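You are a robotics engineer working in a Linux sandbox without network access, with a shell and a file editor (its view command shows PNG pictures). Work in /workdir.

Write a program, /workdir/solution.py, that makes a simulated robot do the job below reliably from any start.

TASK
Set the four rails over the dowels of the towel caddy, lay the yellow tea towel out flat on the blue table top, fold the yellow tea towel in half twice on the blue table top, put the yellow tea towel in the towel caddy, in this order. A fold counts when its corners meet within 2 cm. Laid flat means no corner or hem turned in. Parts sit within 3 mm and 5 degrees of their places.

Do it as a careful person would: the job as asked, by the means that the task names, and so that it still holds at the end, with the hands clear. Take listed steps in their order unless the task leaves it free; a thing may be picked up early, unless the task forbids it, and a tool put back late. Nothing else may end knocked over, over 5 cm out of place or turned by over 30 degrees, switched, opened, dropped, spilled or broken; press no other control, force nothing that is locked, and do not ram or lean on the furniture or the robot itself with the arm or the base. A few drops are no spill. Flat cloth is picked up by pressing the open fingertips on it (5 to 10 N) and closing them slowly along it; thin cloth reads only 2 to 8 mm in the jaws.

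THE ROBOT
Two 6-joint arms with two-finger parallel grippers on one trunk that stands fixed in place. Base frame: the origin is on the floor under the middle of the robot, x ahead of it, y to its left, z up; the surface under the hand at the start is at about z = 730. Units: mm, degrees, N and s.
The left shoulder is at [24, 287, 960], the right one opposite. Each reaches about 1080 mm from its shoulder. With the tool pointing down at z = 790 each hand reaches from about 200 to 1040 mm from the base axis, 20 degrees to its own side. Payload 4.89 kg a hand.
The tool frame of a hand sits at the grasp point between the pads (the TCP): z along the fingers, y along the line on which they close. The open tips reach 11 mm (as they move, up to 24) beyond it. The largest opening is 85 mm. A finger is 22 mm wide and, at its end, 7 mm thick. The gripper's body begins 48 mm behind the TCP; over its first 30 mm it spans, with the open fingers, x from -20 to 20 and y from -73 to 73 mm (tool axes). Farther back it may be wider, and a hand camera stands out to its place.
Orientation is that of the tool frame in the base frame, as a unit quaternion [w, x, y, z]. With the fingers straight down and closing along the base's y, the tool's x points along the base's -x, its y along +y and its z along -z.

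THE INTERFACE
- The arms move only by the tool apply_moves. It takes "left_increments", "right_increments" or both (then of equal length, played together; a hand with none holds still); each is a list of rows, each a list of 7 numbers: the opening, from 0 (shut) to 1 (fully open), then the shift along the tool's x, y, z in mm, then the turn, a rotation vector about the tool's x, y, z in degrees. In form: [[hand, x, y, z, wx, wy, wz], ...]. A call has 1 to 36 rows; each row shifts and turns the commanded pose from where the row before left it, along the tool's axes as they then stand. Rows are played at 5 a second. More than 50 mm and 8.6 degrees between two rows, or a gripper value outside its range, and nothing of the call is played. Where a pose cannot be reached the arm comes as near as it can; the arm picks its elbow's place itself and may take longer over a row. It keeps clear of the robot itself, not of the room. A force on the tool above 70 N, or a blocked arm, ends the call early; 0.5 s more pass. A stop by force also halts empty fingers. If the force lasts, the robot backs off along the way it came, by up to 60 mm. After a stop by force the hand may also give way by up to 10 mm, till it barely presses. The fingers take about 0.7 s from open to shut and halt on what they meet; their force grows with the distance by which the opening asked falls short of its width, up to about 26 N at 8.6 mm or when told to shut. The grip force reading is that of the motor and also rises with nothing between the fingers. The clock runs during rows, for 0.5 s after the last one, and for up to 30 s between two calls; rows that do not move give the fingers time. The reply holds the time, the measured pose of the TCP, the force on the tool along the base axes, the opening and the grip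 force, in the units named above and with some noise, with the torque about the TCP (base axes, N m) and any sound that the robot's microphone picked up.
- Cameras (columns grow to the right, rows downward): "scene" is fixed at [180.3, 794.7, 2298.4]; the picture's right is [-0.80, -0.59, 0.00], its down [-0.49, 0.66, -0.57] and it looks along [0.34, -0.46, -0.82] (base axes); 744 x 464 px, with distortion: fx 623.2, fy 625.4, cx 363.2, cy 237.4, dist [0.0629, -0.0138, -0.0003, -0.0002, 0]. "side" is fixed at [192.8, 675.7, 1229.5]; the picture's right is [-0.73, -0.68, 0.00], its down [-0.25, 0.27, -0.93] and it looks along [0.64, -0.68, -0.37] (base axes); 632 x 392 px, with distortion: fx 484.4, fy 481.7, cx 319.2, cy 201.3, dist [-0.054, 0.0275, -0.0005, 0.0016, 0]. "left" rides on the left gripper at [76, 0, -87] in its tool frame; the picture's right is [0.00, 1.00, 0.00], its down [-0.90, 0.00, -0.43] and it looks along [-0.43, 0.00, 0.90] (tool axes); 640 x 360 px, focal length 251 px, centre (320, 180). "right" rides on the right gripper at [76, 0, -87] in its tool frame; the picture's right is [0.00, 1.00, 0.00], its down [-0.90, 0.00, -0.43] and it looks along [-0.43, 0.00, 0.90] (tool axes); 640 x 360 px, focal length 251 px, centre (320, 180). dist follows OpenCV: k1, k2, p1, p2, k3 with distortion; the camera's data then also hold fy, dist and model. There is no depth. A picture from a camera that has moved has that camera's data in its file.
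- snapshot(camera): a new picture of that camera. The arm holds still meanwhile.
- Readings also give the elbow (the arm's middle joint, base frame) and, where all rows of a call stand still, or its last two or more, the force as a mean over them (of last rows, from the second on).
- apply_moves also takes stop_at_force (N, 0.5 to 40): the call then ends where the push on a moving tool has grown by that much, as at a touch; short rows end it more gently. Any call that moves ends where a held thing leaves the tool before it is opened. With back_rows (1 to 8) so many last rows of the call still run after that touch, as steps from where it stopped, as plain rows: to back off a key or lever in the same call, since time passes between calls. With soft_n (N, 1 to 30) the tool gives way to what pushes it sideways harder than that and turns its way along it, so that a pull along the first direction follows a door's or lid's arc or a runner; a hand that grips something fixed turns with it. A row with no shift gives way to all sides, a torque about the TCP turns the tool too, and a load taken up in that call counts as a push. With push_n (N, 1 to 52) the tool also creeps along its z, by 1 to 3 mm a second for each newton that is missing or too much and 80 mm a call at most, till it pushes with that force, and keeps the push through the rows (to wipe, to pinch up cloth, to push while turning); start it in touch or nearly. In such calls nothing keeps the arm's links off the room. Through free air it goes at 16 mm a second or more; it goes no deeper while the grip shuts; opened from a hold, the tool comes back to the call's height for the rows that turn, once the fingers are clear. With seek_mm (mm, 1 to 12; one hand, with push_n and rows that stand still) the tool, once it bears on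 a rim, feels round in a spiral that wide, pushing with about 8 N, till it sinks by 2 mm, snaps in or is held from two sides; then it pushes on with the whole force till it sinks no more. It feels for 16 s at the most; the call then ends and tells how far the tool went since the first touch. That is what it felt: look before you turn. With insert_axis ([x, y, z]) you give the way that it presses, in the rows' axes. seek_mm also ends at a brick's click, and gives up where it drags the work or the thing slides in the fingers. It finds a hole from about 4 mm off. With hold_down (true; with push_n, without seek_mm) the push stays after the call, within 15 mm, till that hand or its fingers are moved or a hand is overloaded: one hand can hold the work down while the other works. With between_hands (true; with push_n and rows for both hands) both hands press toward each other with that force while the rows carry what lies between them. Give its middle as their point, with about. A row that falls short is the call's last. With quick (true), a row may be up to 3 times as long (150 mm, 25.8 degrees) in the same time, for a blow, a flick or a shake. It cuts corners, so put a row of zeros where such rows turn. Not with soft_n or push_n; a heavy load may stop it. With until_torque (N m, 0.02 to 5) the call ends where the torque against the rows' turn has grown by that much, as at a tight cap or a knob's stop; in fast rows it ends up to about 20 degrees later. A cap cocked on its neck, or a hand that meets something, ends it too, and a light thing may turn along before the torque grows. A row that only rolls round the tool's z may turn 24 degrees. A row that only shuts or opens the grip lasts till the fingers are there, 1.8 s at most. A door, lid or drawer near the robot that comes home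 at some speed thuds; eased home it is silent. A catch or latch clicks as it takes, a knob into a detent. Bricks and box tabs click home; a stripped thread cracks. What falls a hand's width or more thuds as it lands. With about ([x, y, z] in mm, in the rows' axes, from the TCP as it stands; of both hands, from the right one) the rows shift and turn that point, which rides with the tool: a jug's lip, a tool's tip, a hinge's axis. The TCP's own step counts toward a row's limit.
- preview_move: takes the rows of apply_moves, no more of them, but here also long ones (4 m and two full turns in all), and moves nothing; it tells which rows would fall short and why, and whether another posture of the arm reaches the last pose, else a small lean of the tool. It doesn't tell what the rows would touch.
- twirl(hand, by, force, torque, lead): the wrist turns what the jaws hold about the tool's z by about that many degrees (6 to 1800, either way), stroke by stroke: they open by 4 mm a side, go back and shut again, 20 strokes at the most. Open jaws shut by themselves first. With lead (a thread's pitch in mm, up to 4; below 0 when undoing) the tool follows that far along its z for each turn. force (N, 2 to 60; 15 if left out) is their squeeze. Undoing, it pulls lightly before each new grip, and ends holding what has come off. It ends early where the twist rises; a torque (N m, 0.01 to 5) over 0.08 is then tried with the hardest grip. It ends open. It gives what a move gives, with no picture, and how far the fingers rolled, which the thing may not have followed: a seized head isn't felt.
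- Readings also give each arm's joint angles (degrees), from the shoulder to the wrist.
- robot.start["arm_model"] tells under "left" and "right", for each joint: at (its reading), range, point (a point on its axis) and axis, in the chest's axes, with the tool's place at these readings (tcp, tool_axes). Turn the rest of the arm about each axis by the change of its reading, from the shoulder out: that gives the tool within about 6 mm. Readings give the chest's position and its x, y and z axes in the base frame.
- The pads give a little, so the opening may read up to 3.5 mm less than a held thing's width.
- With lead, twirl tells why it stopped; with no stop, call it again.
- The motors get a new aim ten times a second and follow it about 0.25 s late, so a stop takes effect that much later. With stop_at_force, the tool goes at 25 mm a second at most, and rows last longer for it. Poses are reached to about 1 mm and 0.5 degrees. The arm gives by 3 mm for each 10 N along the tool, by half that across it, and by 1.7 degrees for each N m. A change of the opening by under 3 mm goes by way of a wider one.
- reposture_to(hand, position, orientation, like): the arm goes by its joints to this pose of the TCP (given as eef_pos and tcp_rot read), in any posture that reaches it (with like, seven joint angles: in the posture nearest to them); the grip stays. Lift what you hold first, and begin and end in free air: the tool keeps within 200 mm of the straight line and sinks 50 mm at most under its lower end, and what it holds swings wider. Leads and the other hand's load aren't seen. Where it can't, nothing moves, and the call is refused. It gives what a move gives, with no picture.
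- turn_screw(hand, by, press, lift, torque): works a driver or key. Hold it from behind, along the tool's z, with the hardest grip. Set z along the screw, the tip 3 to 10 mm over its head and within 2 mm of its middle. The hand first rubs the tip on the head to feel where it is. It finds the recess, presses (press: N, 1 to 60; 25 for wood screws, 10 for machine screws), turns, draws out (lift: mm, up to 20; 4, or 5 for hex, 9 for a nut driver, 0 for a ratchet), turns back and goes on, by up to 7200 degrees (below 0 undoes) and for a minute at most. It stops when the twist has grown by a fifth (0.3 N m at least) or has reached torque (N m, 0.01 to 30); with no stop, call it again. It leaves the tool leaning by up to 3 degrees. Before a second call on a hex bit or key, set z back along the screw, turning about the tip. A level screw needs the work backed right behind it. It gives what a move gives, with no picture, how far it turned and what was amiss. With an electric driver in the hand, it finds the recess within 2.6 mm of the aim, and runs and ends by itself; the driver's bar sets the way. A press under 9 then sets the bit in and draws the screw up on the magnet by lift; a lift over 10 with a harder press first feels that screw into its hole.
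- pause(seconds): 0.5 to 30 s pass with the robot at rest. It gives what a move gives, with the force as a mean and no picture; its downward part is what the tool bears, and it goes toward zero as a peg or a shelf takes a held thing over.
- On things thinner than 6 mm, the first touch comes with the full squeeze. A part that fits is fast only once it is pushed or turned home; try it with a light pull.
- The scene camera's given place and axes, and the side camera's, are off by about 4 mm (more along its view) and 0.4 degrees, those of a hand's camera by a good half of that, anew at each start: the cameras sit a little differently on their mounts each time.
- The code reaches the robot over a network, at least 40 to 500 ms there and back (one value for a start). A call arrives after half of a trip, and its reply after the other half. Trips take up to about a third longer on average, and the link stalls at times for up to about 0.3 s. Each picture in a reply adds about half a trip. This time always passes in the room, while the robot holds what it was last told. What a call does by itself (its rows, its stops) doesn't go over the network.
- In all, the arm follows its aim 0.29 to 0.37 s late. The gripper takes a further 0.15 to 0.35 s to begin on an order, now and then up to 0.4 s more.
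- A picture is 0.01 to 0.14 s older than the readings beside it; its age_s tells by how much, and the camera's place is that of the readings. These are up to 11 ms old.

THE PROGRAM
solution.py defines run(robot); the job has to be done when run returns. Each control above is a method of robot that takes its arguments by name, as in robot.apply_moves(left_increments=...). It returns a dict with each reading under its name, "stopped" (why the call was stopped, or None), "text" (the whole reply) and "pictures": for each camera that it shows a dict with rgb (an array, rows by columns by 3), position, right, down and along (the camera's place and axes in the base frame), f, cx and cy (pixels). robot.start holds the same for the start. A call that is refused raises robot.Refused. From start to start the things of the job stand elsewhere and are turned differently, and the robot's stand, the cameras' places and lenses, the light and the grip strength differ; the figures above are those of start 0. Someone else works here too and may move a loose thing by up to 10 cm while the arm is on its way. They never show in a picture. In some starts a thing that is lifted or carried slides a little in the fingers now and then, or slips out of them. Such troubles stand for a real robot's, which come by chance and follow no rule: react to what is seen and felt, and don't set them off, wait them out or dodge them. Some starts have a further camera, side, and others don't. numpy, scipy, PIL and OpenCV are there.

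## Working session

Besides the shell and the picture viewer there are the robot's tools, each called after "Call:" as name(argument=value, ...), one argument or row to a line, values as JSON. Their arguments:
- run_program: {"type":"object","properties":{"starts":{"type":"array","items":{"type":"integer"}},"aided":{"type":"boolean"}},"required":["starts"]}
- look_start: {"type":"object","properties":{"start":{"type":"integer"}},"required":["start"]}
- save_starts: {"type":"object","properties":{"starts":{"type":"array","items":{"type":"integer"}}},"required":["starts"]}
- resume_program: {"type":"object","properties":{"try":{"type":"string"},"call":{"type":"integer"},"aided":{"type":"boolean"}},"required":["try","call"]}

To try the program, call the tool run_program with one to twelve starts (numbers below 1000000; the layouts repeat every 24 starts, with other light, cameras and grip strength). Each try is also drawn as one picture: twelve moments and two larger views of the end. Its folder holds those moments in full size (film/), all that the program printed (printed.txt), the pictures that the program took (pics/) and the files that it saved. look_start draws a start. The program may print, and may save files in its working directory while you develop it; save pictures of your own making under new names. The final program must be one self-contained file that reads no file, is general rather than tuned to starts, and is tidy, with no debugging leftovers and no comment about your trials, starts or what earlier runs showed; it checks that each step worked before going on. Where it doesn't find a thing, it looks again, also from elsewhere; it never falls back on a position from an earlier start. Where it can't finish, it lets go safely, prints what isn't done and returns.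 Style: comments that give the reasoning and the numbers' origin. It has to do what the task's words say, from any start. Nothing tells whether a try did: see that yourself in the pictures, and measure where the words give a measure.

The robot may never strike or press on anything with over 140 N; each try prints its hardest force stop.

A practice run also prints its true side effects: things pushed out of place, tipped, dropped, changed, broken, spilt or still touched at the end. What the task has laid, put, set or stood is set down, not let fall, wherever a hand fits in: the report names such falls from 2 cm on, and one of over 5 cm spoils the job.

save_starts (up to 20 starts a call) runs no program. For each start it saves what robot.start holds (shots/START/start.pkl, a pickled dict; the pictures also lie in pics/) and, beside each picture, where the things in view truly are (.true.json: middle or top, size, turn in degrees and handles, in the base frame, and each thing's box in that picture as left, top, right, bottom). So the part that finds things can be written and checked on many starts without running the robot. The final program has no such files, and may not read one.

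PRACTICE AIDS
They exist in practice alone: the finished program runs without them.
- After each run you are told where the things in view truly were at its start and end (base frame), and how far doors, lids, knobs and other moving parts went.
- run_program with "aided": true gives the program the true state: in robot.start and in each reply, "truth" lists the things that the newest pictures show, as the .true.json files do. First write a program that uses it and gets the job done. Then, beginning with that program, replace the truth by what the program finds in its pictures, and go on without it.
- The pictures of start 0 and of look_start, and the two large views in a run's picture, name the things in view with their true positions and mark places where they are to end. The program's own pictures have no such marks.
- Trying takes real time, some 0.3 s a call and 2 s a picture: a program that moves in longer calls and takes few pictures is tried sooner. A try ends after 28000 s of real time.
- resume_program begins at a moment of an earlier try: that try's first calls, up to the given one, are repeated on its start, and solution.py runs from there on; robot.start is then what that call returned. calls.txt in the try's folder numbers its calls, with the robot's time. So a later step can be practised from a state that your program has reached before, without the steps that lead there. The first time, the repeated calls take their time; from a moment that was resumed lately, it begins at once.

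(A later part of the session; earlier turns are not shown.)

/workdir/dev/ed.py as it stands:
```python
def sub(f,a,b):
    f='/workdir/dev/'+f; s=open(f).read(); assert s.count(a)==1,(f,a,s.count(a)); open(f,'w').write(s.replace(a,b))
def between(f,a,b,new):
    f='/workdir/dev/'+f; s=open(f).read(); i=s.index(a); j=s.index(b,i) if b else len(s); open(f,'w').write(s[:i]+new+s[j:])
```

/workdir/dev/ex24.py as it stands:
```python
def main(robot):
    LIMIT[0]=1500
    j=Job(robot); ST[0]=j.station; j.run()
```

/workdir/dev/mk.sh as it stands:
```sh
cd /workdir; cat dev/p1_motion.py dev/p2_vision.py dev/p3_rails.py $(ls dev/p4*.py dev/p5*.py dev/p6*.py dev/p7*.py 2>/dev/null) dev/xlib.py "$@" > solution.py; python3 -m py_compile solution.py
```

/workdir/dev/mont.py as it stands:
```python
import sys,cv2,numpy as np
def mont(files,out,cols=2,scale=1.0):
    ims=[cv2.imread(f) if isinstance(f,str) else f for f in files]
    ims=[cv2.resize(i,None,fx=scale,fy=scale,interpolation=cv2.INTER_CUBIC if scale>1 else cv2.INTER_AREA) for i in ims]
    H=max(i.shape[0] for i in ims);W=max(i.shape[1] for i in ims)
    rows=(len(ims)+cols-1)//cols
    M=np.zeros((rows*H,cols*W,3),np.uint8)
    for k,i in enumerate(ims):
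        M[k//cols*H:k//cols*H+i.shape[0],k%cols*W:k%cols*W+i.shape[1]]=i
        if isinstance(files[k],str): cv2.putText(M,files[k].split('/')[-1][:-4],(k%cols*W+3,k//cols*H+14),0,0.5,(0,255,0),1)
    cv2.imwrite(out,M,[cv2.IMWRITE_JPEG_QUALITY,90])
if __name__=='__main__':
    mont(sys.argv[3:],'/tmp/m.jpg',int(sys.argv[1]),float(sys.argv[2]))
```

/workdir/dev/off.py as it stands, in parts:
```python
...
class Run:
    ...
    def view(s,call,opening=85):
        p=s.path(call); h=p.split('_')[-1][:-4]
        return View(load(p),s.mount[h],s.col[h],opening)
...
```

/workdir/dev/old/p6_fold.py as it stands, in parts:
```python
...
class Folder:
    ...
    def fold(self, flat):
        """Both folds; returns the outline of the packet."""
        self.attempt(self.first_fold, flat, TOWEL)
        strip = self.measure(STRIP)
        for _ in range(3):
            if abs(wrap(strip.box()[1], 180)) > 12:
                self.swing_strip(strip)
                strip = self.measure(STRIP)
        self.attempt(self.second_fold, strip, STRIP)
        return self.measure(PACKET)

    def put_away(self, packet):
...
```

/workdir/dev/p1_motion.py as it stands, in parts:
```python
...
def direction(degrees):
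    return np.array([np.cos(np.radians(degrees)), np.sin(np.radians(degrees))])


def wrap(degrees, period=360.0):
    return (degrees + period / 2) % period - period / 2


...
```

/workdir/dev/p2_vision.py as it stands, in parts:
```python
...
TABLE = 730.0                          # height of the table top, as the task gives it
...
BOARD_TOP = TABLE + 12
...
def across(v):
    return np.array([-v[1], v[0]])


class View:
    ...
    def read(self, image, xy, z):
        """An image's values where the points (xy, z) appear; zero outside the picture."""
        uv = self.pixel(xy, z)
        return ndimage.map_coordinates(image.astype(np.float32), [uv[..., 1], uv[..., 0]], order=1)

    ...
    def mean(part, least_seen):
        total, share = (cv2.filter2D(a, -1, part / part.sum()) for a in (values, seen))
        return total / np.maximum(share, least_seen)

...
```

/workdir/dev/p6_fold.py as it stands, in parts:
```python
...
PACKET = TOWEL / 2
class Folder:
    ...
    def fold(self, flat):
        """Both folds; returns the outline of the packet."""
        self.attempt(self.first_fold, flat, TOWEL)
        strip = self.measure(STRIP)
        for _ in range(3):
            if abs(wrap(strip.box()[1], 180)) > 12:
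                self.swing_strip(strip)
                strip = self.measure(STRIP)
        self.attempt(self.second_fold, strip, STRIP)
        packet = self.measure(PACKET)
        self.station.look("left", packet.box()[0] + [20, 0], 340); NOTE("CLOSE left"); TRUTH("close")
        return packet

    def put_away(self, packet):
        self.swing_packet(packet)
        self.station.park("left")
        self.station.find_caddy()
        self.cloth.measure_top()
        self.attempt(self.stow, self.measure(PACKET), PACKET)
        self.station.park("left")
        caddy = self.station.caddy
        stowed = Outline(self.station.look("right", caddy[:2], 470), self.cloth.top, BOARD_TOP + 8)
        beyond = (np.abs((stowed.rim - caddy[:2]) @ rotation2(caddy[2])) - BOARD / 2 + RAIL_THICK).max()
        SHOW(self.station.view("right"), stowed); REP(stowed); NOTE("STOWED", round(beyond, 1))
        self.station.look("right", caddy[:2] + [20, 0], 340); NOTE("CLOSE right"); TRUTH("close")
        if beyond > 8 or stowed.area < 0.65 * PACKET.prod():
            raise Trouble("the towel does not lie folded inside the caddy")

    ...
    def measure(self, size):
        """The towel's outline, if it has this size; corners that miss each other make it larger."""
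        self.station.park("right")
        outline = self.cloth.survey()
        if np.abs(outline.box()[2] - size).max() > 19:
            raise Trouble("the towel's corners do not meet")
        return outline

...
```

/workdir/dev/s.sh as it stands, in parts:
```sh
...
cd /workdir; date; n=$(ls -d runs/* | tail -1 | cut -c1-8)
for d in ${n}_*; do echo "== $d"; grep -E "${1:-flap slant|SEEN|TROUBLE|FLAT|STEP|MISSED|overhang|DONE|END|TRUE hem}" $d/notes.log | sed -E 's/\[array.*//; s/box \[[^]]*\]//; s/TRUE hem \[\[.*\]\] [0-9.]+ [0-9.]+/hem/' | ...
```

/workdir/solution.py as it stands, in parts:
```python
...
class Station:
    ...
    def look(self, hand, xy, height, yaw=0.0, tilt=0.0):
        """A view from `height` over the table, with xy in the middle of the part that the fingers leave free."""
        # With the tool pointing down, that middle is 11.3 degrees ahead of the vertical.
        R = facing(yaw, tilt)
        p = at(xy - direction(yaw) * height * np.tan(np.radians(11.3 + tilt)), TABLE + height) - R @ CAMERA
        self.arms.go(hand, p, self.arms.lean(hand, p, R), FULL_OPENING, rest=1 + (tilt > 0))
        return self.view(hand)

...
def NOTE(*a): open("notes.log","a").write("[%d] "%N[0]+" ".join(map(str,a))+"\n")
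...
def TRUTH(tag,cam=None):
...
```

View /tmp/m.jpg

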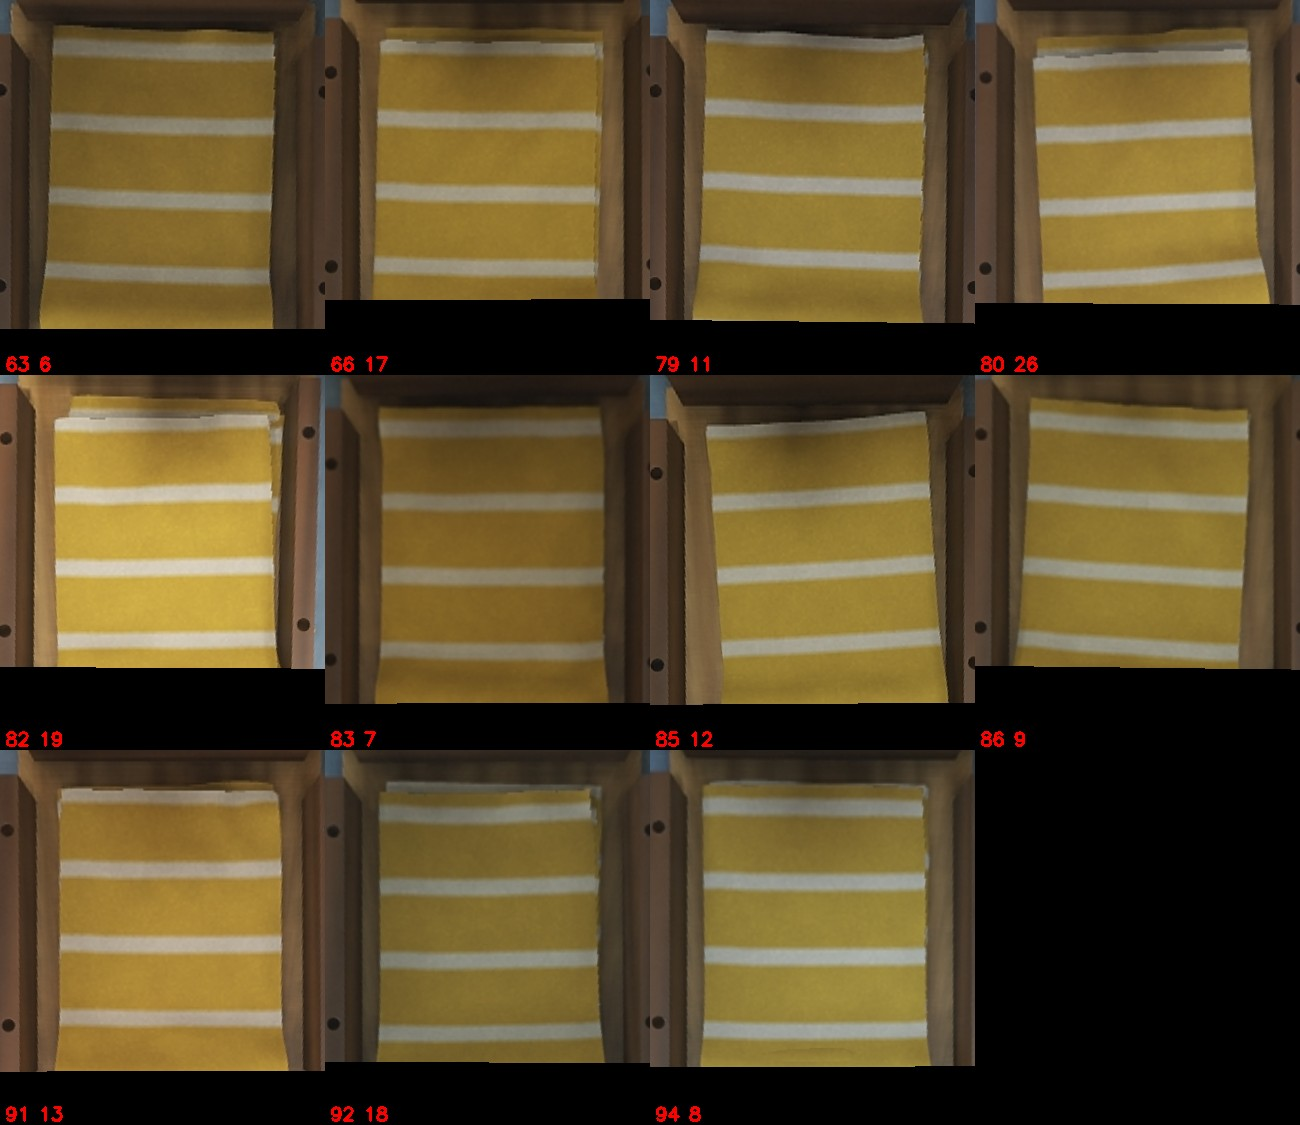

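```bash
cd /workdir; cat > /tmp/sd.py <<'EOF'
exec(open('/workdir/dev/off.py').read())
def stripe_depths(view, middle, outward, z):
    steps = np.arange(-155, -5, 0.5); out=[]
    for side in (-1, 1):
        band = middle - steps[:, None, None] * outward + side * np.arange(45, 70, 2.0)[:, None] * across(outward)
        light, yellowness = (view.read(image, band, z).mean(1) for image in (view.light, view.yellowness))
        rise = ndimage.gaussian_filter1d(light, 3, order=1)
        end = steps[np.argmax(np.where((steps > -142) & (steps < -100), rise, 0))]
        stripe = steps[np.argmin(np.where(np.abs(steps - end - 80) < 30, ndimage.gaussian_filter1d(yellowness, 8), np.inf))]
        out.append(stripe - end)
    return np.array(out)
def tru(l):
    try: return np.array(json.loads(re.search(r'\[\[.*\]\]',l)[0]),float)
    except Exception: return None
def box(l):
    m=re.search(r'box \[ *(-?[\d.]+) +(-?[\d.]+) *\] (-?[\d.]+)',l); return np.array([float(m[1]),float(m[2])]),float(m[3])
gap=lambda C: -1 if C is None else round(max(np.linalg.norm(a-b) for a in C for b in C))
cl=lambda l:int(l[1:l.index(']')])
for d in sorted(sum([glob.glob('/workdir/runs/%s_*'%a) for a in sys.argv[1:]],[])):
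    r=Run(d); L=r.notes
    for i,l in enumerate(L):
        if 'STOWED' not in l: continue
        j=max(k for k in range(i) if 'STEP stow' in L[k]); k=max(k for k in range(j) if 'STEP second' in L[k]); k=next(q for q in range(k,j) if 'SEEN' in L[q])
        m,a=box(L[k]); s0=stripe_depths(r.view(cl(L[k])),m,direction(wrap(a,180)),TABLE+6)
        m1,a1=box(L[j-2]); s1=stripe_depths(r.view(cl(L[j-2])),m1,-direction(wrap(a1,180)),TABLE+6)
        m2,a2=box(L[i-2]); s2=stripe_depths(r.view(cl(L[i-2])),m2,direction(wrap(a2,180)),BOARD_TOP+8)
        C=tru(L[i-1]); ex=''
        if 'CLOSE' in L[i+1]: ex='close %s %s'%(stripe_depths(r.view(cl(L[k+2])),m,direction(wrap(a,180)),TABLE+6)[::-1],stripe_depths(r.view(cl(L[i+1])),m2,direction(wrap(a2,180)),BOARD_TOP+8))
        print(d[14:],'gap',gap(tru(L[k+1])),gap(tru(L[j-1])),gap(C),'xspread',None if C is None else np.ptp(C[:,0]),'| fold',s0[::-1],'swung',s1[::-1],'caddy',s2,'sum',s1[::-1]+s2-140,ex)
EOF
python3 /tmp/sd.py 052 055 058
```

```text
052_start61 gap 22 22 18 xspread 16.0 | fold [81. 65.] swung [73.  64.5] caddy [94. 64.] sum [ 27.  -11.5] 
052_start62 gap 10 10 7 xspread 3.0 | fold [66.  64.5] swung [62.5 64.5] caddy [77.5 77. ] sum [0.  1.5] 
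052_start63 gap 9 10 11 xspread 10.0 | fold [63.  64.5] swung [63.5 63.5] caddy [78.  76.5] sum [1.5 0. ] 
052_start64 gap 12 11 15 xspread 14.0 | fold [77.5 75.5] swung [66.5 65.5] caddy [62.  65.5] sum [-11.5  -9. ] 
052_start67 gap 20 20 19 xspread 17.0 | fold [78. 67.] swung [66. 73.] caddy [65. 68.] sum [-9.  1.] 
052_start68 gap 15 14 13 xspread 9.0 | fold [65.  65.5] swung [61.5 63. ] caddy [80. 78.] sum [1.5 1. ] 
052_start70 gap 19 20 6 xspread 2.0 | fold [79. 82.] swung [65.5 82. ] caddy [63.  64.5] sum [-11.5   6.5] 
052_start73 gap 19 18 22 xspread 16.0 | fold [79.5 79. ] swung [65.  64.5] caddy [63.  65.5] sum [-12. -10.] 
052_start74 gap 12 12 14 xspread 12.0 | fold [76.  78.5] swung [66. 65.] caddy [64. 66.] sum [-10.  -9.] 
052_start75 gap -1 -1 8 xspread 2.0 | fold [78.  79.5] swung [65.  65.5] caddy [63.5 63.5] sum [-11.5 -11. ] 
052_start77 gap 25 25 12 xspread 10.0 | fold [70.5 65.5] swung [72. 65.] caddy [77.5 76. ] sum [9.5 1. ] 
055_start61 gap 13 13 17 xspread 17.0 | fold [80.  77.5] swung [100.   66.5] caddy [93.5 64. ] sum [53.5 -9.5] 
055_start65 gap 6 6 13 xspread 2.0 | fold [79.5 80.5] swung [66.5 82. ] caddy [64. 63.] sum [-9.5  5. ] 
055_start66 gap 29 28 113 xspread 62.0 | fold [79.5 77.5] swung [80.5 62.5] caddy [60. 63.] sum [  0.5 -14.5] 
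055_start67 gap 10 10 5 xspread 2.0 | fold [64.  64.5] swung [65.5 63. ] caddy [76.5 76. ] sum [ 2. -1.] 
055_start69 gap 6 7 12 xspread 3.0 | fold [78. 77.] swung [64.5 64.5] caddy [65.5 64.5] sum [-10. -11.] 
055_start71 gap 13 15 10 xspread 4.0 | fold [79.5 81. ] swung [65.  81.5] caddy [65.  63.5] sum [-10.   5.] 
055_start72 gap 18 19 6 xspread 5.0 | fold [66.  63.5] swung [64.5 62. ] caddy [75.5 76. ] sum [ 0. -2.] 
055_start73 gap 12 11 11 xspread 4.0 | fold [77. 74.] swung [80.5 62.5] caddy [64.5 64. ] sum [  5.  -13.5] 
055_start76 gap 11 12 11 xspread 2.0 | fold [80.5 79. ] swung [66. 66.] caddy [64.  64.5] sum [-10.   -9.5] 
055_start78 gap 9 9 8 xspread 6.0 | fold [63.5 62.5] swung [63.5 65. ] caddy [79.5 78.5] sum [3.  3.5] 
055_start79 gap 32 31 34 xspread 30.0 | fold [66. 77.] swung [66.5 65. ] caddy [97. 62.] sum [ 23.5 -13. ] 
058_start63 gap 10 12 6 xspread 4.0 | fold [65. 65.] swung [63. 64.] caddy [77. 76.] sum [0. 0.] close [66. 66.] [77.  76.5]
058_start66 gap 13 13 18 xspread 16.0 | fold [66.  75.5] swung [65.5 64. ] caddy [62.  94.5] sum [-12.5  18.5] close [77. 76.] [62.5 93. ]
058_start79 gap 11 12 12 xspread 4.0 | fold [78.5 78.5] swung [65.5 65. ] caddy [61.5 62.5] sum [-13.  -12.5] close [78.  77.5] [61.5 62. ]
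058_start80 gap 22 22 26 xspread 22.0 | fold [76.5 66.5] swung [65.5 65.5] caddy [81.5 80.5] sum [7. 6.] close [77.  76.5] [81.5 80.5]
058_start82 gap 31 24 19 xspread 16.0 | fold [76.5 65. ] swung [60.5 61.5] caddy [96. 81.] sum [16.5  2.5] close [78. 65.] [64. 81.]
058_start83 gap 11 12 8 xspread 6.0 | fold [68.  63.5] swung [67. 62.] caddy [75.5 75.5] sum [ 2.5 -2.5] close [68.5 65. ] [75.5 75.5]
058_start85 gap 15 14 13 xspread 3.0 | fold [80.5 80. ] swung [66.  65.5] caddy [63.5 62.5] sum [-10.5 -12. ] close [80. 79.] [63.5 63. ]
058_start86 gap 13 13 10 xspread 2.0 | fold [65.  65.5] swung [64. 64.] caddy [75.5 76. ] sum [-0.5  0. ] close [66. 65.] [75.5 75.5]
058_start91 gap 16 14 13 xspread 11.0 | fold [75.  76.5] swung [73.  65.5] caddy [71. 64.] sum [  4.  -10.5] close [76. 77.] [71.  64.5]
058_start92 gap 8 8 19 xspread 11.0 | fold [65. 64.] swung [64. 64.] caddy [83. 86.] sum [ 7. 10.] close [65.5 64. ] [82.  85.5]
058_start94 gap 7 8 9 xspread 5.0 | fold [63.5 64.5] swung [64.5 64. ] caddy [79.5 81. ] sum [4. 5.] close [63.5 64. ] [79.  80.5]
```

```bash
cd /workdir; sed -i 's/gaussian_filter1d(light, 3, order=1)/gaussian_filter1d(light + 0.45 * yellowness, 3, order=1)/' /tmp/sd.py; python3 /tmp/sd.py 049 051 052 055 058 | sed 's/ close.*//' 
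```

```text
051_start49 gap 16 16 13 xspread 6.0 | fold [63.5 64.5] swung [64.5 68. ] caddy [83.5 94. ] sum [ 8. 22.] 
051_start52 gap 19 20 12 xspread 12.0 | fold [85.  83.5] swung [85.  84.5] caddy [66.5 63.5] sum [11.5  8. ] 
051_start53 gap 24 24 27 xspread 15.0 | fold [84.  80.5] swung [83.5 76. ] caddy [ 50.5 103.5] sum [-6.  39.5] 
051_start54 gap 12 11 12 xspread 8.0 | fold [66.5 65.5] swung [66.5 63.5] caddy [81. 77.] sum [7.5 0.5] 
051_start55 gap 16 14 17 xspread 11.0 | fold [76.5 76.5] swung [77.  77.5] caddy [86.5 63.5] sum [23.5  1. ] 
051_start57 gap 9 9 15 xspread 13.0 | fold [78.5 77.5] swung [78. 76.] caddy [96.  88.5] sum [34.  24.5] 
052_start61 gap 22 22 18 xspread 16.0 | fold [81. 77.] swung [81.5 79.5] caddy [94. 64.] sum [35.5  3.5] 
052_start62 gap 10 10 7 xspread 3.0 | fold [66.5 64.5] swung [67. 65.] caddy [77.5 77. ] sum [4.5 2. ] 
052_start63 gap 9 10 11 xspread 10.0 | fold [63.  64.5] swung [63.5 64. ] caddy [77.  76.5] sum [0.5 0.5] 
052_start64 gap 12 11 15 xspread 14.0 | fold [78. 76.] swung [78.  75.5] caddy [72. 66.] sum [10.   1.5] 
052_start67 gap 20 20 19 xspread 17.0 | fold [78. 78.] swung [78. 75.] caddy [64.5 68.5] sum [2.5 3.5] 
052_start68 gap 15 14 13 xspread 9.0 | fold [65. 66.] swung [62.  70.5] caddy [78.5 78. ] sum [0.5 8.5] 
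052_start70 gap 19 20 6 xspread 2.0 | fold [78.5 81.5] swung [83.  81.5] caddy [62.5 64.5] sum [5.5 6. ] 
052_start73 gap 19 18 22 xspread 16.0 | fold [79. 79.] swung [81.  77.5] caddy [63.  65.5] sum [4. 3.] 
052_start74 gap 12 12 14 xspread 12.0 | fold [76. 78.] swung [78. 76.] caddy [64. 66.] sum [2. 2.] 
052_start75 gap -1 -1 8 xspread 2.0 | fold [78.  79.5] swung [80. 81.] caddy [63.  63.5] sum [3.  4.5] 
052_start77 gap 25 25 12 xspread 10.0 | fold [70.5 65.5] swung [72. 66.] caddy [77.5 76. ] sum [9.5 2. ] 
055_start61 gap 13 13 17 xspread 17.0 | fold [80.  77.5] swung [80.  76.5] caddy [93.5 74.5] sum [33.5 11. ] 
055_start65 gap 6 6 13 xspread 2.0 | fold [79.5 80.5] swung [81.  81.5] caddy [64. 63.] sum [5.  4.5] 
055_start66 gap 29 28 113 xspread 62.0 | fold [79.  77.5] swung [80. 78.] caddy [60. 63.] sum [0. 1.] 
055_start67 gap 10 10 5 xspread 2.0 | fold [64.  64.5] swung [66. 63.] caddy [77. 76.] sum [ 3. -1.] 
055_start69 gap 6 7 12 xspread 3.0 | fold [77.5 77. ] swung [73.5 74.5] caddy [65.5 64.5] sum [-1. -1.] 
055_start71 gap 13 15 10 xspread 4.0 | fold [79.  80.5] swung [80.5 81. ] caddy [65.  63.5] sum [5.5 4.5] 
055_start72 gap 18 19 6 xspread 5.0 | fold [66.5 63.5] swung [71.5 71. ] caddy [76. 76.] sum [7.5 7. ] 
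055_start73 gap 12 11 11 xspread 4.0 | fold [77.  74.5] swung [80. 76.] caddy [64. 64.] sum [4. 0.] 
055_start76 gap 11 12 11 xspread 2.0 | fold [80.  78.5] swung [81.5 78.5] caddy [64.  64.5] sum [5.5 3. ] 
055_start78 gap 9 9 8 xspread 6.0 | fold [64.  62.5] swung [63.5 65. ] caddy [79.  78.5] sum [2.5 3.5] 
055_start79 gap 32 31 34 xspread 30.0 | fold [75. 77.] swung [75.5 74.5] caddy [97.  96.5] sum [32.5 31. ] 
058_start63 gap 10 12 6 xspread 4.0 | fold [65. 65.] swung [63.5 64.5] caddy [77.5 76. ] sum [1.  0.5]
058_start66 gap 13 13 18 xspread 16.0 | fold [77.5 75.5] swung [77.5 74.5] caddy [93.  94.5] sum [30.5 29. ]
058_start79 gap 11 12 12 xspread 4.0 | fold [78.5 78. ] swung [80.5 79. ] caddy [61.5 62.5] sum [2.  1.5]
058_start80 gap 22 22 26 xspread 22.0 | fold [77. 76.] swung [76.5 75.5] caddy [81.5 80.5] sum [18. 16.]
058_start82 gap 31 24 19 xspread 16.0 | fold [76.5 74. ] swung [70.  73.5] caddy [96.  81.5] sum [26. 15.]
058_start83 gap 11 12 8 xspread 6.0 | fold [68. 64.] swung [67.5 64. ] caddy [76.  75.5] sum [ 3.5 -0.5]
058_start85 gap 15 14 13 xspread 3.0 | fold [80.  79.5] swung [81. 80.] caddy [63.5 62.5] sum [4.5 2.5]
058_start86 gap 13 13 10 xspread 2.0 | fold [65.5 66. ] swung [63.5 64.5] caddy [75.5 76. ] sum [-1.   0.5]
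058_start91 gap 16 14 13 xspread 11.0 | fold [75.5 76.5] swung [75.  76.5] caddy [71.5 64. ] sum [6.5 0.5]
058_start92 gap 8 8 19 xspread 11.0 | fold [65.  64.5] swung [64. 64.] caddy [76.5 86. ] sum [ 0.5 10. ]
058_start94 gap 7 8 9 xspread 5.0 | fold [63.5 64.5] swung [64.5 64. ] caddy [79.  80.5] sum [3.5 4.5]
```

```bash
cd /workdir; python3 - <<'EOF'
exec(open('dev/ed.py').read())
sub('p6_fold.py','''        packet = self.measure(PACKET)
        self.station.look("left", packet.box()[0] + [20, 0], 340); NOTE("CLOSE left"); TRUTH("close")
        return packet
''','''        return self.measure(PACKET)
''')
sub('p6_fold.py','''        self.station.look("right", caddy[:2] + [20, 0], 340); NOTE("CLOSE right"); TRUTH("close")
''','')
EOF
sh dev/mk.sh dev/ex24.py; python3 -c "import ast;ast.parse(open('solution.py').read())"
```

```text
(no output)
```

Call:
run_program(
  starts=[81,82,100,101,102,103,104,105,106,107,108,109],
  aided=true,
)

```text
start 81: the program ran to its end; ended at 756 s after 349 calls; force stops 0; side effects: none; picture: runs/062_start81/film.png
truly, at the start (base frame, mm): caddy rail middle [724.0, -273.0, 750.0], turned 0.0 degrees; caddy rail middle [777.0, -321.0, 750.0], turned -1.0 degrees; caddy rail middle [723.0, -540.0, 750.0], turned 4.0 degrees; caddy rail middle [719.0, -452.0, 750.0], turned -3.0 degrees; yellow tea towel middle [803.0, 351.0, 754.0], its own corners [[843.0, 431.0, 760.0], [879.0, 283.0, 731.0], [827.0, 301.0, 798.0], [779.0, 454.0, 731.0]], 21% lying open; blue table top top [860.0, 10.0, 730.0], turned -90.0 degrees; towel caddy top [785.0, -125.0, 742.0], turned -90.0 degrees; towel caddy middle [785.0, -125.0, 743.0], turned -90.0 degrees
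truly, at the end (base frame, mm): caddy rail middle [937.0, -125.0, 762.0], turned 90.0 degrees; caddy rail middle [637.0, -124.0, 762.0], turned 90.0 degrees; caddy rail middle [786.0, -241.0, 762.0], turned 0.0 degrees; caddy rail middle [788.0, -9.0, 762.0], turned 0.0 degrees; yellow tea towel middle [784.0, -127.0, 746.0], its own corners [[905.0, -217.0, 745.0], [893.0, -208.0, 746.0], [896.0, -209.0, 748.0], [906.0, -217.0, 743.0]], 26% lying open; blue table top top [860.0, 10.0, 730.0], turned -90.0 degrees; towel caddy top [787.0, -125.0, 742.0], turned -90.0 degrees
spreading: the fingers did not get all of the near side 208
The rails are set, and the towel lies folded in the caddy.

start 82: the program ran to its end; ended at 817 s after 353 calls; force stops 0; side effects: none; picture: runs/062_start82/film.png
truly, at the start (base frame, mm): caddy rail middle [774.0, -433.0, 750.0], turned -36.0 degrees; caddy rail middle [796.0, -192.0, 750.0], turned 180.0 degrees; caddy rail middle [806.0, -250.0, 750.0], turned 6.0 degrees; caddy rail middle [872.0, -322.0, 750.0], turned 3.0 degrees; yellow tea towel middle [848.0, 404.0, 754.0], its own corners [[930.0, 455.0, 731.0], [913.0, 323.0, 734.0], [864.0, 378.0, 782.0], [854.0, 518.0, 731.0]], 22% lying open; blue table top top [860.0, 110.0, 730.0], turned -90.0 degrees; towel caddy top [785.0, -25.0, 742.0], turned -90.0 degrees; tea towel middle [350.0, -768.0, 915.0], its own corners [[191.0, -643.0, 913.0], [193.0, -648.0, 915.0], [199.0, -647.0, 916.0], [204.0, -648.0, 918.0]], 26% lying open; top left unit drawer middle [270.0, -856.0, 776.0], slid to 0.0 (shut 0.0, open 600.0)
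truly, at the end (base frame, mm): caddy rail middle [783.0, -142.0, 762.0], turned 0.0 degrees; caddy rail middle [934.0, -26.0, 762.0], turned -90.0 degrees; caddy rail middle [633.0, -24.0, 762.0], turned 90.0 degrees; caddy rail middle [784.0, 90.0, 762.0], turned -1.0 degrees; yellow tea towel middle [780.0, -28.0, 746.0], its own corners [[901.0, -112.0, 743.0], [896.0, -114.0, 754.0], [898.0, -116.0, 748.0], [898.0, -113.0, 746.0]], 26% lying open; blue table top top [860.0, 110.0, 730.0], turned -90.0 degrees; towel caddy top [784.0, -26.0, 742.0], turned -90.0 degrees; tea towel middle [350.0, -768.0, 915.0], its own corners [[191.0, -643.0, 913.0], [193.0, -648.0, 915.0], [199.0, -647.0, 916.0], [204.0, -648.0, 918.0]], 26% lying open
truly, parts that move: top left unit drawer slides from 0 (shut) to 600 (open) mm: 0 at the start, 0 to 0 on the way, 0 at the end
rails: stopped in row 7 (right hand): the held thing left the tool; the commanded pose is now the 102
The rails are set, and the towel lies folded in the caddy.

start 100: the program ran to its end; ended at 658 s after 313 calls; force stops 0; side effects: none; picture: runs/062_start100/film.png
truly, at the start (base frame, mm): caddy rail middle [730.0, -300.0, 750.0], turned -1.0 degrees; caddy rail middle [717.0, -342.0, 750.0], turned -2.0 degrees; caddy rail middle [775.0, -382.0, 750.0], turned 0.0 degrees; caddy rail middle [799.0, -450.0, 750.0], turned 9.0 degrees; yellow tea towel middle [811.0, 307.0, 754.0], its own corners [[887.0, 383.0, 731.0], [885.0, 245.0, 731.0], [824.0, 245.0, 803.0], [783.0, 405.0, 731.0]], 22% lying open; blue table top top [860.0, 10.0, 730.0], turned -90.0 degrees; towel caddy top [785.0, -125.0, 742.0], turned -90.0 degrees; towel caddy middle [785.0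, -125.0, 743.0], turned -90.0 degrees
truly, at the end (base frame, mm): caddy rail middle [936.0, -128.0, 762.0], turned 90.0 degrees; caddy rail middle [635.0, -127.0, 762.0], turned 90.0 degrees; caddy rail middle [786.0, -12.0, 762.0], turned 0.0 degrees; caddy rail middle [786.0, -243.0, 762.0], turned 0.0 degrees; yellow tea towel middle [780.0, -126.0, 746.0], its own corners [[904.0, -213.0, 744.0], [884.0, -217.0, 745.0], [888.0, -214.0, 750.0], [905.0, -209.0, 743.0]], 27% lying open; blue table top top [860.0, 10.0, 730.0], turned -90.0 degrees; towel caddy top [785.0, -127.0, 742.0], turned -90.0 degrees
The rails are set, and the towel lies folded in the caddy.

start 101: the program ran to its end; ended at 770 s after 331 calls; force stops 0; side effects: none; picture: runs/062_start101/film.png
truly, at the start (base frame, mm): caddy rail middle [771.0, -194.0, 750.0], turned -3.0 degrees; caddy rail middle [822.0, -276.0, 750.0], turned -8.0 degrees; caddy rail middle [709.0, -325.0, 750.0], turned -179.0 degrees; caddy rail middle [843.0, -412.0, 750.0], turned 25.0 degrees; yellow tea towel middle [841.0, 341.0, 753.0], its own corners [[927.0, 387.0, 731.0], [903.0, 262.0, 731.0], [837.0, 311.0, 803.0], [865.0, 443.0, 742.0]], 22% lying open; blue table top top [860.0, 110.0, 730.0], turned -90.0 degrees; towel caddy top [785.0, -25.0, 742.0], turned -90.0 degrees; towel caddy middle [785.0, -25.0, 743.0], turned -90.0 degrees
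truly, at the end (base frame, mm): caddy rail middle [933.0, -26.0, 762.0], turned 90.0 degrees; caddy rail middle [633.0, -24.0, 762.0], turned 90.0 degrees; caddy rail middle [784.0, 90.0, 762.0], turned 180.0 degrees; caddy rail middle [783.0, -142.0, 762.0], turned 0.0 degrees; yellow tea towel middle [793.0, -22.0, 746.0], its own corners [[911.0, -111.0, 743.0], [903.0, -108.0, 746.0], [906.0, -107.0, 747.0], [915.0, -103.0, 743.0]], 27% lying open; blue table top top [860.0, 110.0, 730.0], turned -90.0 degrees; towel caddy top [784.0, -25.0, 742.0], turned -90.0 degrees; tea towel middle [350.0, -768.0, 915.0], its own corners [[191.0, -643.0, 913.0], [193.0, -648.0, 915.0], [199.0, -647.0, 916.0], [204.0, -648.0, 918.0]], 26% lying open
The rails are set, and the towel lies folded in the caddy.

start 102: the program ran to its end; ended at 655 s after 341 calls; force stops 0; side effects: none; picture: runs/062_start102/film.png
truly, at the start (base frame, mm): caddy rail middle [724.0, -284.0, 750.0], turned 1.0 degrees; caddy rail middle [775.0, -337.0, 750.0], turned -6.0 degrees; caddy rail middle [831.0, -519.0, 750.0], turned -16.0 degrees; caddy rail middle [728.0, -422.0, 750.0], turned -179.0 degrees; yellow tea towel middle [826.0, 244.0, 753.0], its own corners [[912.0, 294.0, 731.0], [894.0, 168.0, 732.0], [830.0, 199.0, 795.0], [841.0, 345.0, 747.0]], 22% lying open; blue table top top [860.0, 10.0, 730.0], turned -90.0 degrees; towel caddy top [785.0, -125.0, 742.0], turned -90.0 degrees; towel caddy middle [785.0, -125.0, 743.0], turned -90.0 degrees; caddy leaflet middle [1044.0, -180.0, 870.0], turned -90.0 degrees
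truly, at the end (base frame, mm): caddy rail middle [934.0, -127.0, 762.0], turned 90.0 degrees; caddy rail middle [634.0, -127.0, 762.0], turned 90.0 degrees; caddy rail middle [784.0, -242.0, 762.0], turned 0.0 degrees; caddy rail middle [785.0, -11.0, 762.0], turned 179.0 degrees; yellow tea towel middle [781.0, -125.0, 746.0], its own corners [[893.0, -212.0, 748.0], [894.0, -213.0, 746.0], [895.0, -215.0, 743.0], [895.0, -212.0, 752.0]], 26% lying open; blue table top top [860.0, 10.0, 730.0], turned -90.0 degrees; towel caddy top [784.0, -127.0, 742.0], turned -90.0 degrees
rails: stopped in row 15 (right hand): the held thing left the tool; the commanded pose is now th 107
The rails are set, and the towel lies folded in the caddy.

start 103: the program ran to its end; ended at 816 s after 454 calls; force stops 0; side effects: none; picture: runs/062_start103/film.png
truly, at the start (base frame, mm): caddy rail middle [750.0, -297.0, 750.0], turned 0.0 degrees; caddy rail middle [737.0, -444.0, 750.0], turned -11.0 degrees; caddy rail middle [799.0, -368.0, 750.0], turned -1.0 degrees; caddy rail middle [776.0, -545.0, 750.0], turned 159.0 degrees; yellow tea towel middle [736.0, 252.0, 754.0], its own corners [[816.0, 306.0, 731.0], [786.0, 169.0, 734.0], [709.0, 203.0, 818.0], [745.0, 370.0, 737.0]], 21% lying open; blue table top top [860.0, 10.0, 730.0], turned -90.0 degrees; towel caddy top [785.0, -125.0, 742.0], turned -90.0 degrees; towel caddy middle [785.0, -125.0, 743.0], turned -90.0 degrees; caddy leaflet middle [1044.0, -202.0, 870.0], turned -89.0 degrees
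truly, at the end (base frame, mm): caddy rail middle [733.0, -128.0, 762.0], turned 0.0 degrees; caddy rail middle [737.0, -444.0, 750.0], turned -11.0 degrees; caddy rail middle [799.0, -368.0, 750.0], turned -1.0 degrees; caddy rail middle [776.0, -545.0, 750.0], turned 159.0 degrees; yellow tea towel middle [736.0, 252.0, 754.0], its own corners [[816.0, 306.0, 731.0], [786.0, 169.0, 734.0], [709.0, 203.0, 818.0], [745.0, 370.0, 737.0]], 21% lying open; blue table top top [860.0, 10.0, 730.0], turned -90.0 degrees; towel caddy top [727.0, -128.0, 742.0], turned -90.0 degrees
rails: the rail is not seen in its place 75
rails: the towel caddy is not to be seen 106
rails: stopped in row 8 (right hand): the held thing left the tool; the commanded pose is now the 119
rails: right hand out of reach, approached as far as the arm can: row 13 (row 13: joint 6 at its  134
rails: the towel caddy is not to be seen 172
rails: the rail is not seen in its place 202
rails: the towel caddy is not to be seen 257
rails: stopped in row 8 (right hand): the held thing left the tool; the commanded pose is now the 271
rails: right hand out of reach, approached as far as the arm can: row 13 (row 13: joint 6 at its  286
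rails: the towel caddy is not to be seen 341
rails: the rail is not seen in its place 376
rails: the towel caddy is not to be seen 411
rails: stopped in row 8 (right hand): the held thing left the tool; the commanded pose is now the 425
rails: right hand out of reach, approached as far as the arm can: row 12 (row 12: joint 6 at its  440
Not done: setting the four rails, laying the towel out flat, folding it twice, putting it in the caddy (only 0 of the four rails are set).

start 104: the program ran to its end; ended at 645 s after 325 calls; force stops 0; side effects: none; picture: runs/062_start104/film.png
truly, at the start (base frame, mm): caddy rail middle [827.0, -186.0, 750.0], turned 1.0 degrees; caddy rail middle [795.0, -247.0, 750.0], turned -4.0 degrees; caddy rail middle [730.0, -318.0, 750.0], turned 1.0 degrees; caddy rail middle [789.0, -458.0, 750.0], turned -15.0 degrees; yellow tea towel middle [732.0, 377.0, 753.0], its own corners [[800.0, 449.0, 731.0], [814.0, 323.0, 732.0], [761.0, 324.0, 798.0], [709.0, 472.0, 732.0]], 21% lying open; blue table top top [860.0, 110.0, 730.0], turned -90.0 degrees; towel caddy top [785.0, -25.0, 742.0], turned -90.0 degrees; towel caddy middle [785.0, -25.0, 743.0], turned -90.0 degrees
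truly, at the end (base frame, mm): caddy rail middle [935.0, -25.0, 762.0], turned 90.0 degrees; caddy rail middle [634.0, -26.0, 762.0], turned 90.0 degrees; caddy rail middle [785.0, 91.0, 762.0], turned 0.0 degrees; caddy rail middle [785.0, -141.0, 762.0], turned 0.0 degrees; yellow tea towel middle [772.0, -22.0, 746.0], its own corners [[898.0, -114.0, 746.0], [874.0, -106.0, 747.0], [875.0, -106.0, 749.0], [891.0, -118.0, 743.0]], 27% lying open; blue table top top [860.0, 110.0, 730.0], turned -90.0 degrees; towel caddy top [785.0, -25.0, 742.0], turned -90.0 degrees; tea towel middle [350.0, -768.0, 915.0], its own corners [[191.0, -643.0, 913.0], [193.0, -648.0, 915.0], [199.0, -647.0, 916.0], [204.0, -648.0, 918.0]], 26% lying open
The rails are set, and the towel lies folded in the caddy.

start 105: the program ran to its end; ended at 834 s after 407 calls; force stops 0; side effects: none; picture: runs/062_start105/film.png
truly, at the start (base frame, mm): caddy rail middle [724.0, -273.0, 750.0], turned 0.0 degrees; caddy rail middle [777.0, -321.0, 750.0], turned -1.0 degrees; caddy rail middle [722.0, -541.0, 750.0], turned 4.0 degrees; caddy rail middle [719.0, -453.0, 750.0], turned -3.0 degrees; yellow tea towel middle [803.0, 351.0, 754.0], its own corners [[843.0, 431.0, 760.0], [879.0, 282.0, 731.0], [827.0, 300.0, 798.0], [780.0, 453.0, 731.0]], 21% lying open; blue table top top [860.0, 10.0, 730.0], turned -90.0 degrees; towel caddy top [785.0, -125.0, 742.0], turned -90.0 degrees; towel caddy middle [785.0, -125.0, 743.0], turned -90.0 degrees
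truly, at the end (base frame, mm): caddy rail middle [935.0, -128.0, 762.0], turned 89.0 degrees; caddy rail middle [634.0, -126.0, 762.0], turned 90.0 degrees; caddy rail middle [784.0, -243.0, 762.0], turned 0.0 degrees; caddy rail middle [786.0, -11.0, 762.0], turned 0.0 degrees; yellow tea towel middle [799.0, -129.0, 746.0], its own corners [[916.0, -216.0, 745.0], [912.0, -212.0, 747.0], [913.0, -210.0, 756.0], [915.0, -217.0, 743.0]], 26% lying open; blue table top top [860.0, 10.0, 730.0], turned -90.0 degrees; towel caddy top [785.0, -127.0, 742.0], turned -90.0 degrees
spreading: the towel is not in the fingers 164
The rails are set, and the towel lies folded in the caddy.

start 106: the program ran to its end; ended at 724 s after 329 calls; force stops 0; side effects: none; picture: runs/062_start106/film.png
truly, at the start (base frame, mm): caddy rail middle [774.0, -433.0, 750.0], turned -36.0 degrees; caddy rail middle [796.0, -192.0, 750.0], turned 180.0 degrees; caddy rail middle [806.0, -250.0, 750.0], turned 6.0 degrees; caddy rail middle [872.0, -322.0, 750.0], turned 3.0 degrees; yellow tea towel middle [848.0, 404.0, 754.0], its own corners [[930.0, 455.0, 731.0], [913.0, 323.0, 734.0], [864.0, 378.0, 782.0], [854.0, 518.0, 731.0]], 22% lying open; blue table top top [860.0, 110.0, 730.0], turned -90.0 degrees; towel caddy top [785.0, -25.0, 742.0], turned -90.0 degrees; towel caddy middle [785.0, -25.0, 743.0], turned -90.0 degrees
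truly, at the end (base frame, mm): caddy rail middle [784.0, -141.0, 762.0], turned 0.0 degrees; caddy rail middle [935.0, -24.0, 762.0], turned -90.0 degrees; caddy rail middle [634.0, -25.0, 762.0], turned 90.0 degrees; caddy rail middle [785.0, 92.0, 762.0], turned 0.0 degrees; yellow tea towel middle [780.0, -34.0, 746.0], its own corners [[904.0, -120.0, 745.0], [892.0, -109.0, 746.0], [896.0, -107.0, 753.0], [904.0, -122.0, 743.0]], 27% lying open; blue table top top [860.0, 110.0, 730.0], turned -90.0 degrees; towel caddy top [784.0, -25.0, 742.0], turned -90.0 degrees; tea towel middle [350.0, -768.0, 915.0], its own corners [[191.0, -643.0, 913.0], [193.0, -648.0, 915.0], [199.0, -647.0, 916.0], [204.0, -648.0, 918.0]], 26% lying open
The rails are set, and the towel lies folded in the caddy.

start 107: the program ran to its end; ended at 736 s after 339 calls; force stops 0; side effects: none; picture: runs/062_start107/film.png
truly, at the start (base frame, mm): caddy rail middle [723.0, -421.0, 750.0], turned -7.0 degrees; caddy rail middle [873.0, -634.0, 750.0], turned 171.0 degrees; caddy rail middle [803.0, -486.0, 750.0], turned -1.0 degrees; caddy rail middle [881.0, -564.0, 750.0], turned 8.0 degrees; yellow tea towel middle [815.0, 99.0, 753.0], its own corners [[890.0, 170.0, 731.0], [897.0, 36.0, 732.0], [846.0, 59.0, 768.0], [785.0, 203.0, 731.0]], 25% lying open; blue table top top [860.0, -90.0, 730.0], turned -90.0 degrees; towel caddy top [785.0, -225.0, 742.0], turned -90.0 degrees; towel caddy middle [785.0, -225.0, 743.0], turned -90.0 degrees
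truly, at the end (base frame, mm): caddy rail middle [936.0, -227.0, 762.0], turned 90.0 degrees; caddy rail middle [787.0, -342.0, 762.0], turned -180.0 degrees; caddy rail middle [636.0, -228.0, 762.0], turned 90.0 degrees; caddy rail middle [786.0, -111.0, 762.0], turned 0.0 degrees; yellow tea towel middle [795.0, -221.0, 746.0], its own corners [[908.0, -312.0, 748.0], [907.0, -315.0, 743.0], [906.0, -315.0, 745.0], [908.0, -313.0, 746.0]], 26% lying open; blue table top top [860.0, -90.0, 730.0], turned -90.0 degrees; towel caddy top [786.0, -227.0, 742.0], turned -90.0 degrees; towel caddy middle [786.0, -227.0, 743.0], turned -90.0 degrees
The rails are set, and the towel lies folded in the caddy.

start 108: the program ran to its end; ended at 1503 s after 710 calls; force stops 0; side effects: none; picture: runs/062_start108/film.png
truly, at the start (base frame, mm): caddy rail middle [815.0, -192.0, 750.0], turned 4.0 degrees; caddy rail middle [794.0, -253.0, 750.0], turned -1.0 degrees; caddy rail middle [731.0, -440.0, 750.0], turned -174.0 degrees; caddy rail middle [762.0, -330.0, 750.0], turned -160.0 degrees; yellow tea towel middle [755.0, 417.0, 755.0], its own corners [[835.0, 474.0, 731.0], [829.0, 348.0, 731.0], [769.0, 369.0, 806.0], [758.0, 518.0, 731.0]], 22% lying open; blue table top top [860.0, 110.0, 730.0], turned -90.0 degrees; towel caddy top [785.0, -25.0, 742.0], turned -90.0 degrees; towel caddy middle [785.0, -25.0, 743.0], turned -90.0 degrees
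truly, at the end (base frame, mm): caddy rail middle [937.0, -23.0, 762.0], turned 90.0 degrees; caddy rail middle [636.0, -25.0, 762.0], turned 90.0 degrees; caddy rail middle [787.0, -140.0, 762.0], turned -180.0 degrees; caddy rail middle [785.0, 91.0, 762.0], turned -180.0 degrees; yellow tea towel middle [756.0, 270.0, 734.0], its own corners [[868.0, 353.0, 731.0], [885.0, 341.0, 734.0], [892.0, 341.0, 731.0], [860.0, 360.0, 737.0]], 27% lying open; blue table top top [860.0, 110.0, 730.0], turned -90.0 degrees; towel caddy top [786.0, -25.0, 742.0], turned -90.0 degrees; tea towel middle [350.0, -768.0, 915.0], its own corners [[191.0, -643.0, 913.0], [193.0, -648.0, 915.0], [199.0, -647.0, 916.0], [204.0, -648.0, 918.0]], 26% lying open
spreading: stopped in row 35 (right hand): the held thing left the tool; the commanded pose is now th 229
spreading: right hand out of reach, approached as far as the arm can: row 3 (row 3: joint 3 at its en 276
spreading: two opposite corners were not found 347
spreading: stopped in row 11 (right hand): the held thing left the tool; the commanded pose is now th 414
spreading: stopped in row 8 (right hand): the held thing left the tool; the commanded pose is now the 483
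spreading: stopped in row 17 (left hand): the held thing left the tool; the commanded pose is now the 511

start 109: the program ran to its end; ended at 679 s after 308 calls; force stops 0; side effects: none; picture: runs/062_start109/film.png
truly, at the start (base frame, mm): caddy rail middle [796.0, -277.0, 750.0], turned -2.0 degrees; caddy rail middle [745.0, -375.0, 750.0], turned -3.0 degrees; caddy rail middle [810.0, -539.0, 750.0], turned 180.0 degrees; caddy rail middle [727.0, -496.0, 750.0], turned 6.0 degrees; yellow tea towel middle [863.0, 242.0, 753.0], its own corners [[947.0, 295.0, 734.0], [935.0, 164.0, 734.0], [870.0, 224.0, 777.0], [851.0, 365.0, 731.0]], 24% lying open; blue table top top [860.0, 10.0, 730.0], turned -90.0 degrees; towel caddy top [785.0, -125.0, 742.0], turned -90.0 degrees
truly, at the end (base frame, mm): caddy rail middle [933.0, -126.0, 762.0], turned 90.0 degrees; caddy rail middle [632.0, -126.0, 762.0], turned 90.0 degrees; caddy rail middle [782.0, -242.0, 762.0], turned -180.0 degrees; caddy rail middle [783.0, -9.0, 762.0], turned 0.0 degrees; yellow tea towel middle [777.0, -126.0, 746.0], its own corners [[898.0, -217.0, 745.0], [879.0, -216.0, 746.0], [882.0, -215.0, 749.0], [899.0, -217.0, 743.0]], 26% lying open; blue table top top [860.0, 10.0, 730.0], turned -90.0 degrees; towel caddy top [782.0, -126.0, 742.0], turned -90.0 degrees
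The rails are set, and the towel lies folded in the caddy.
```

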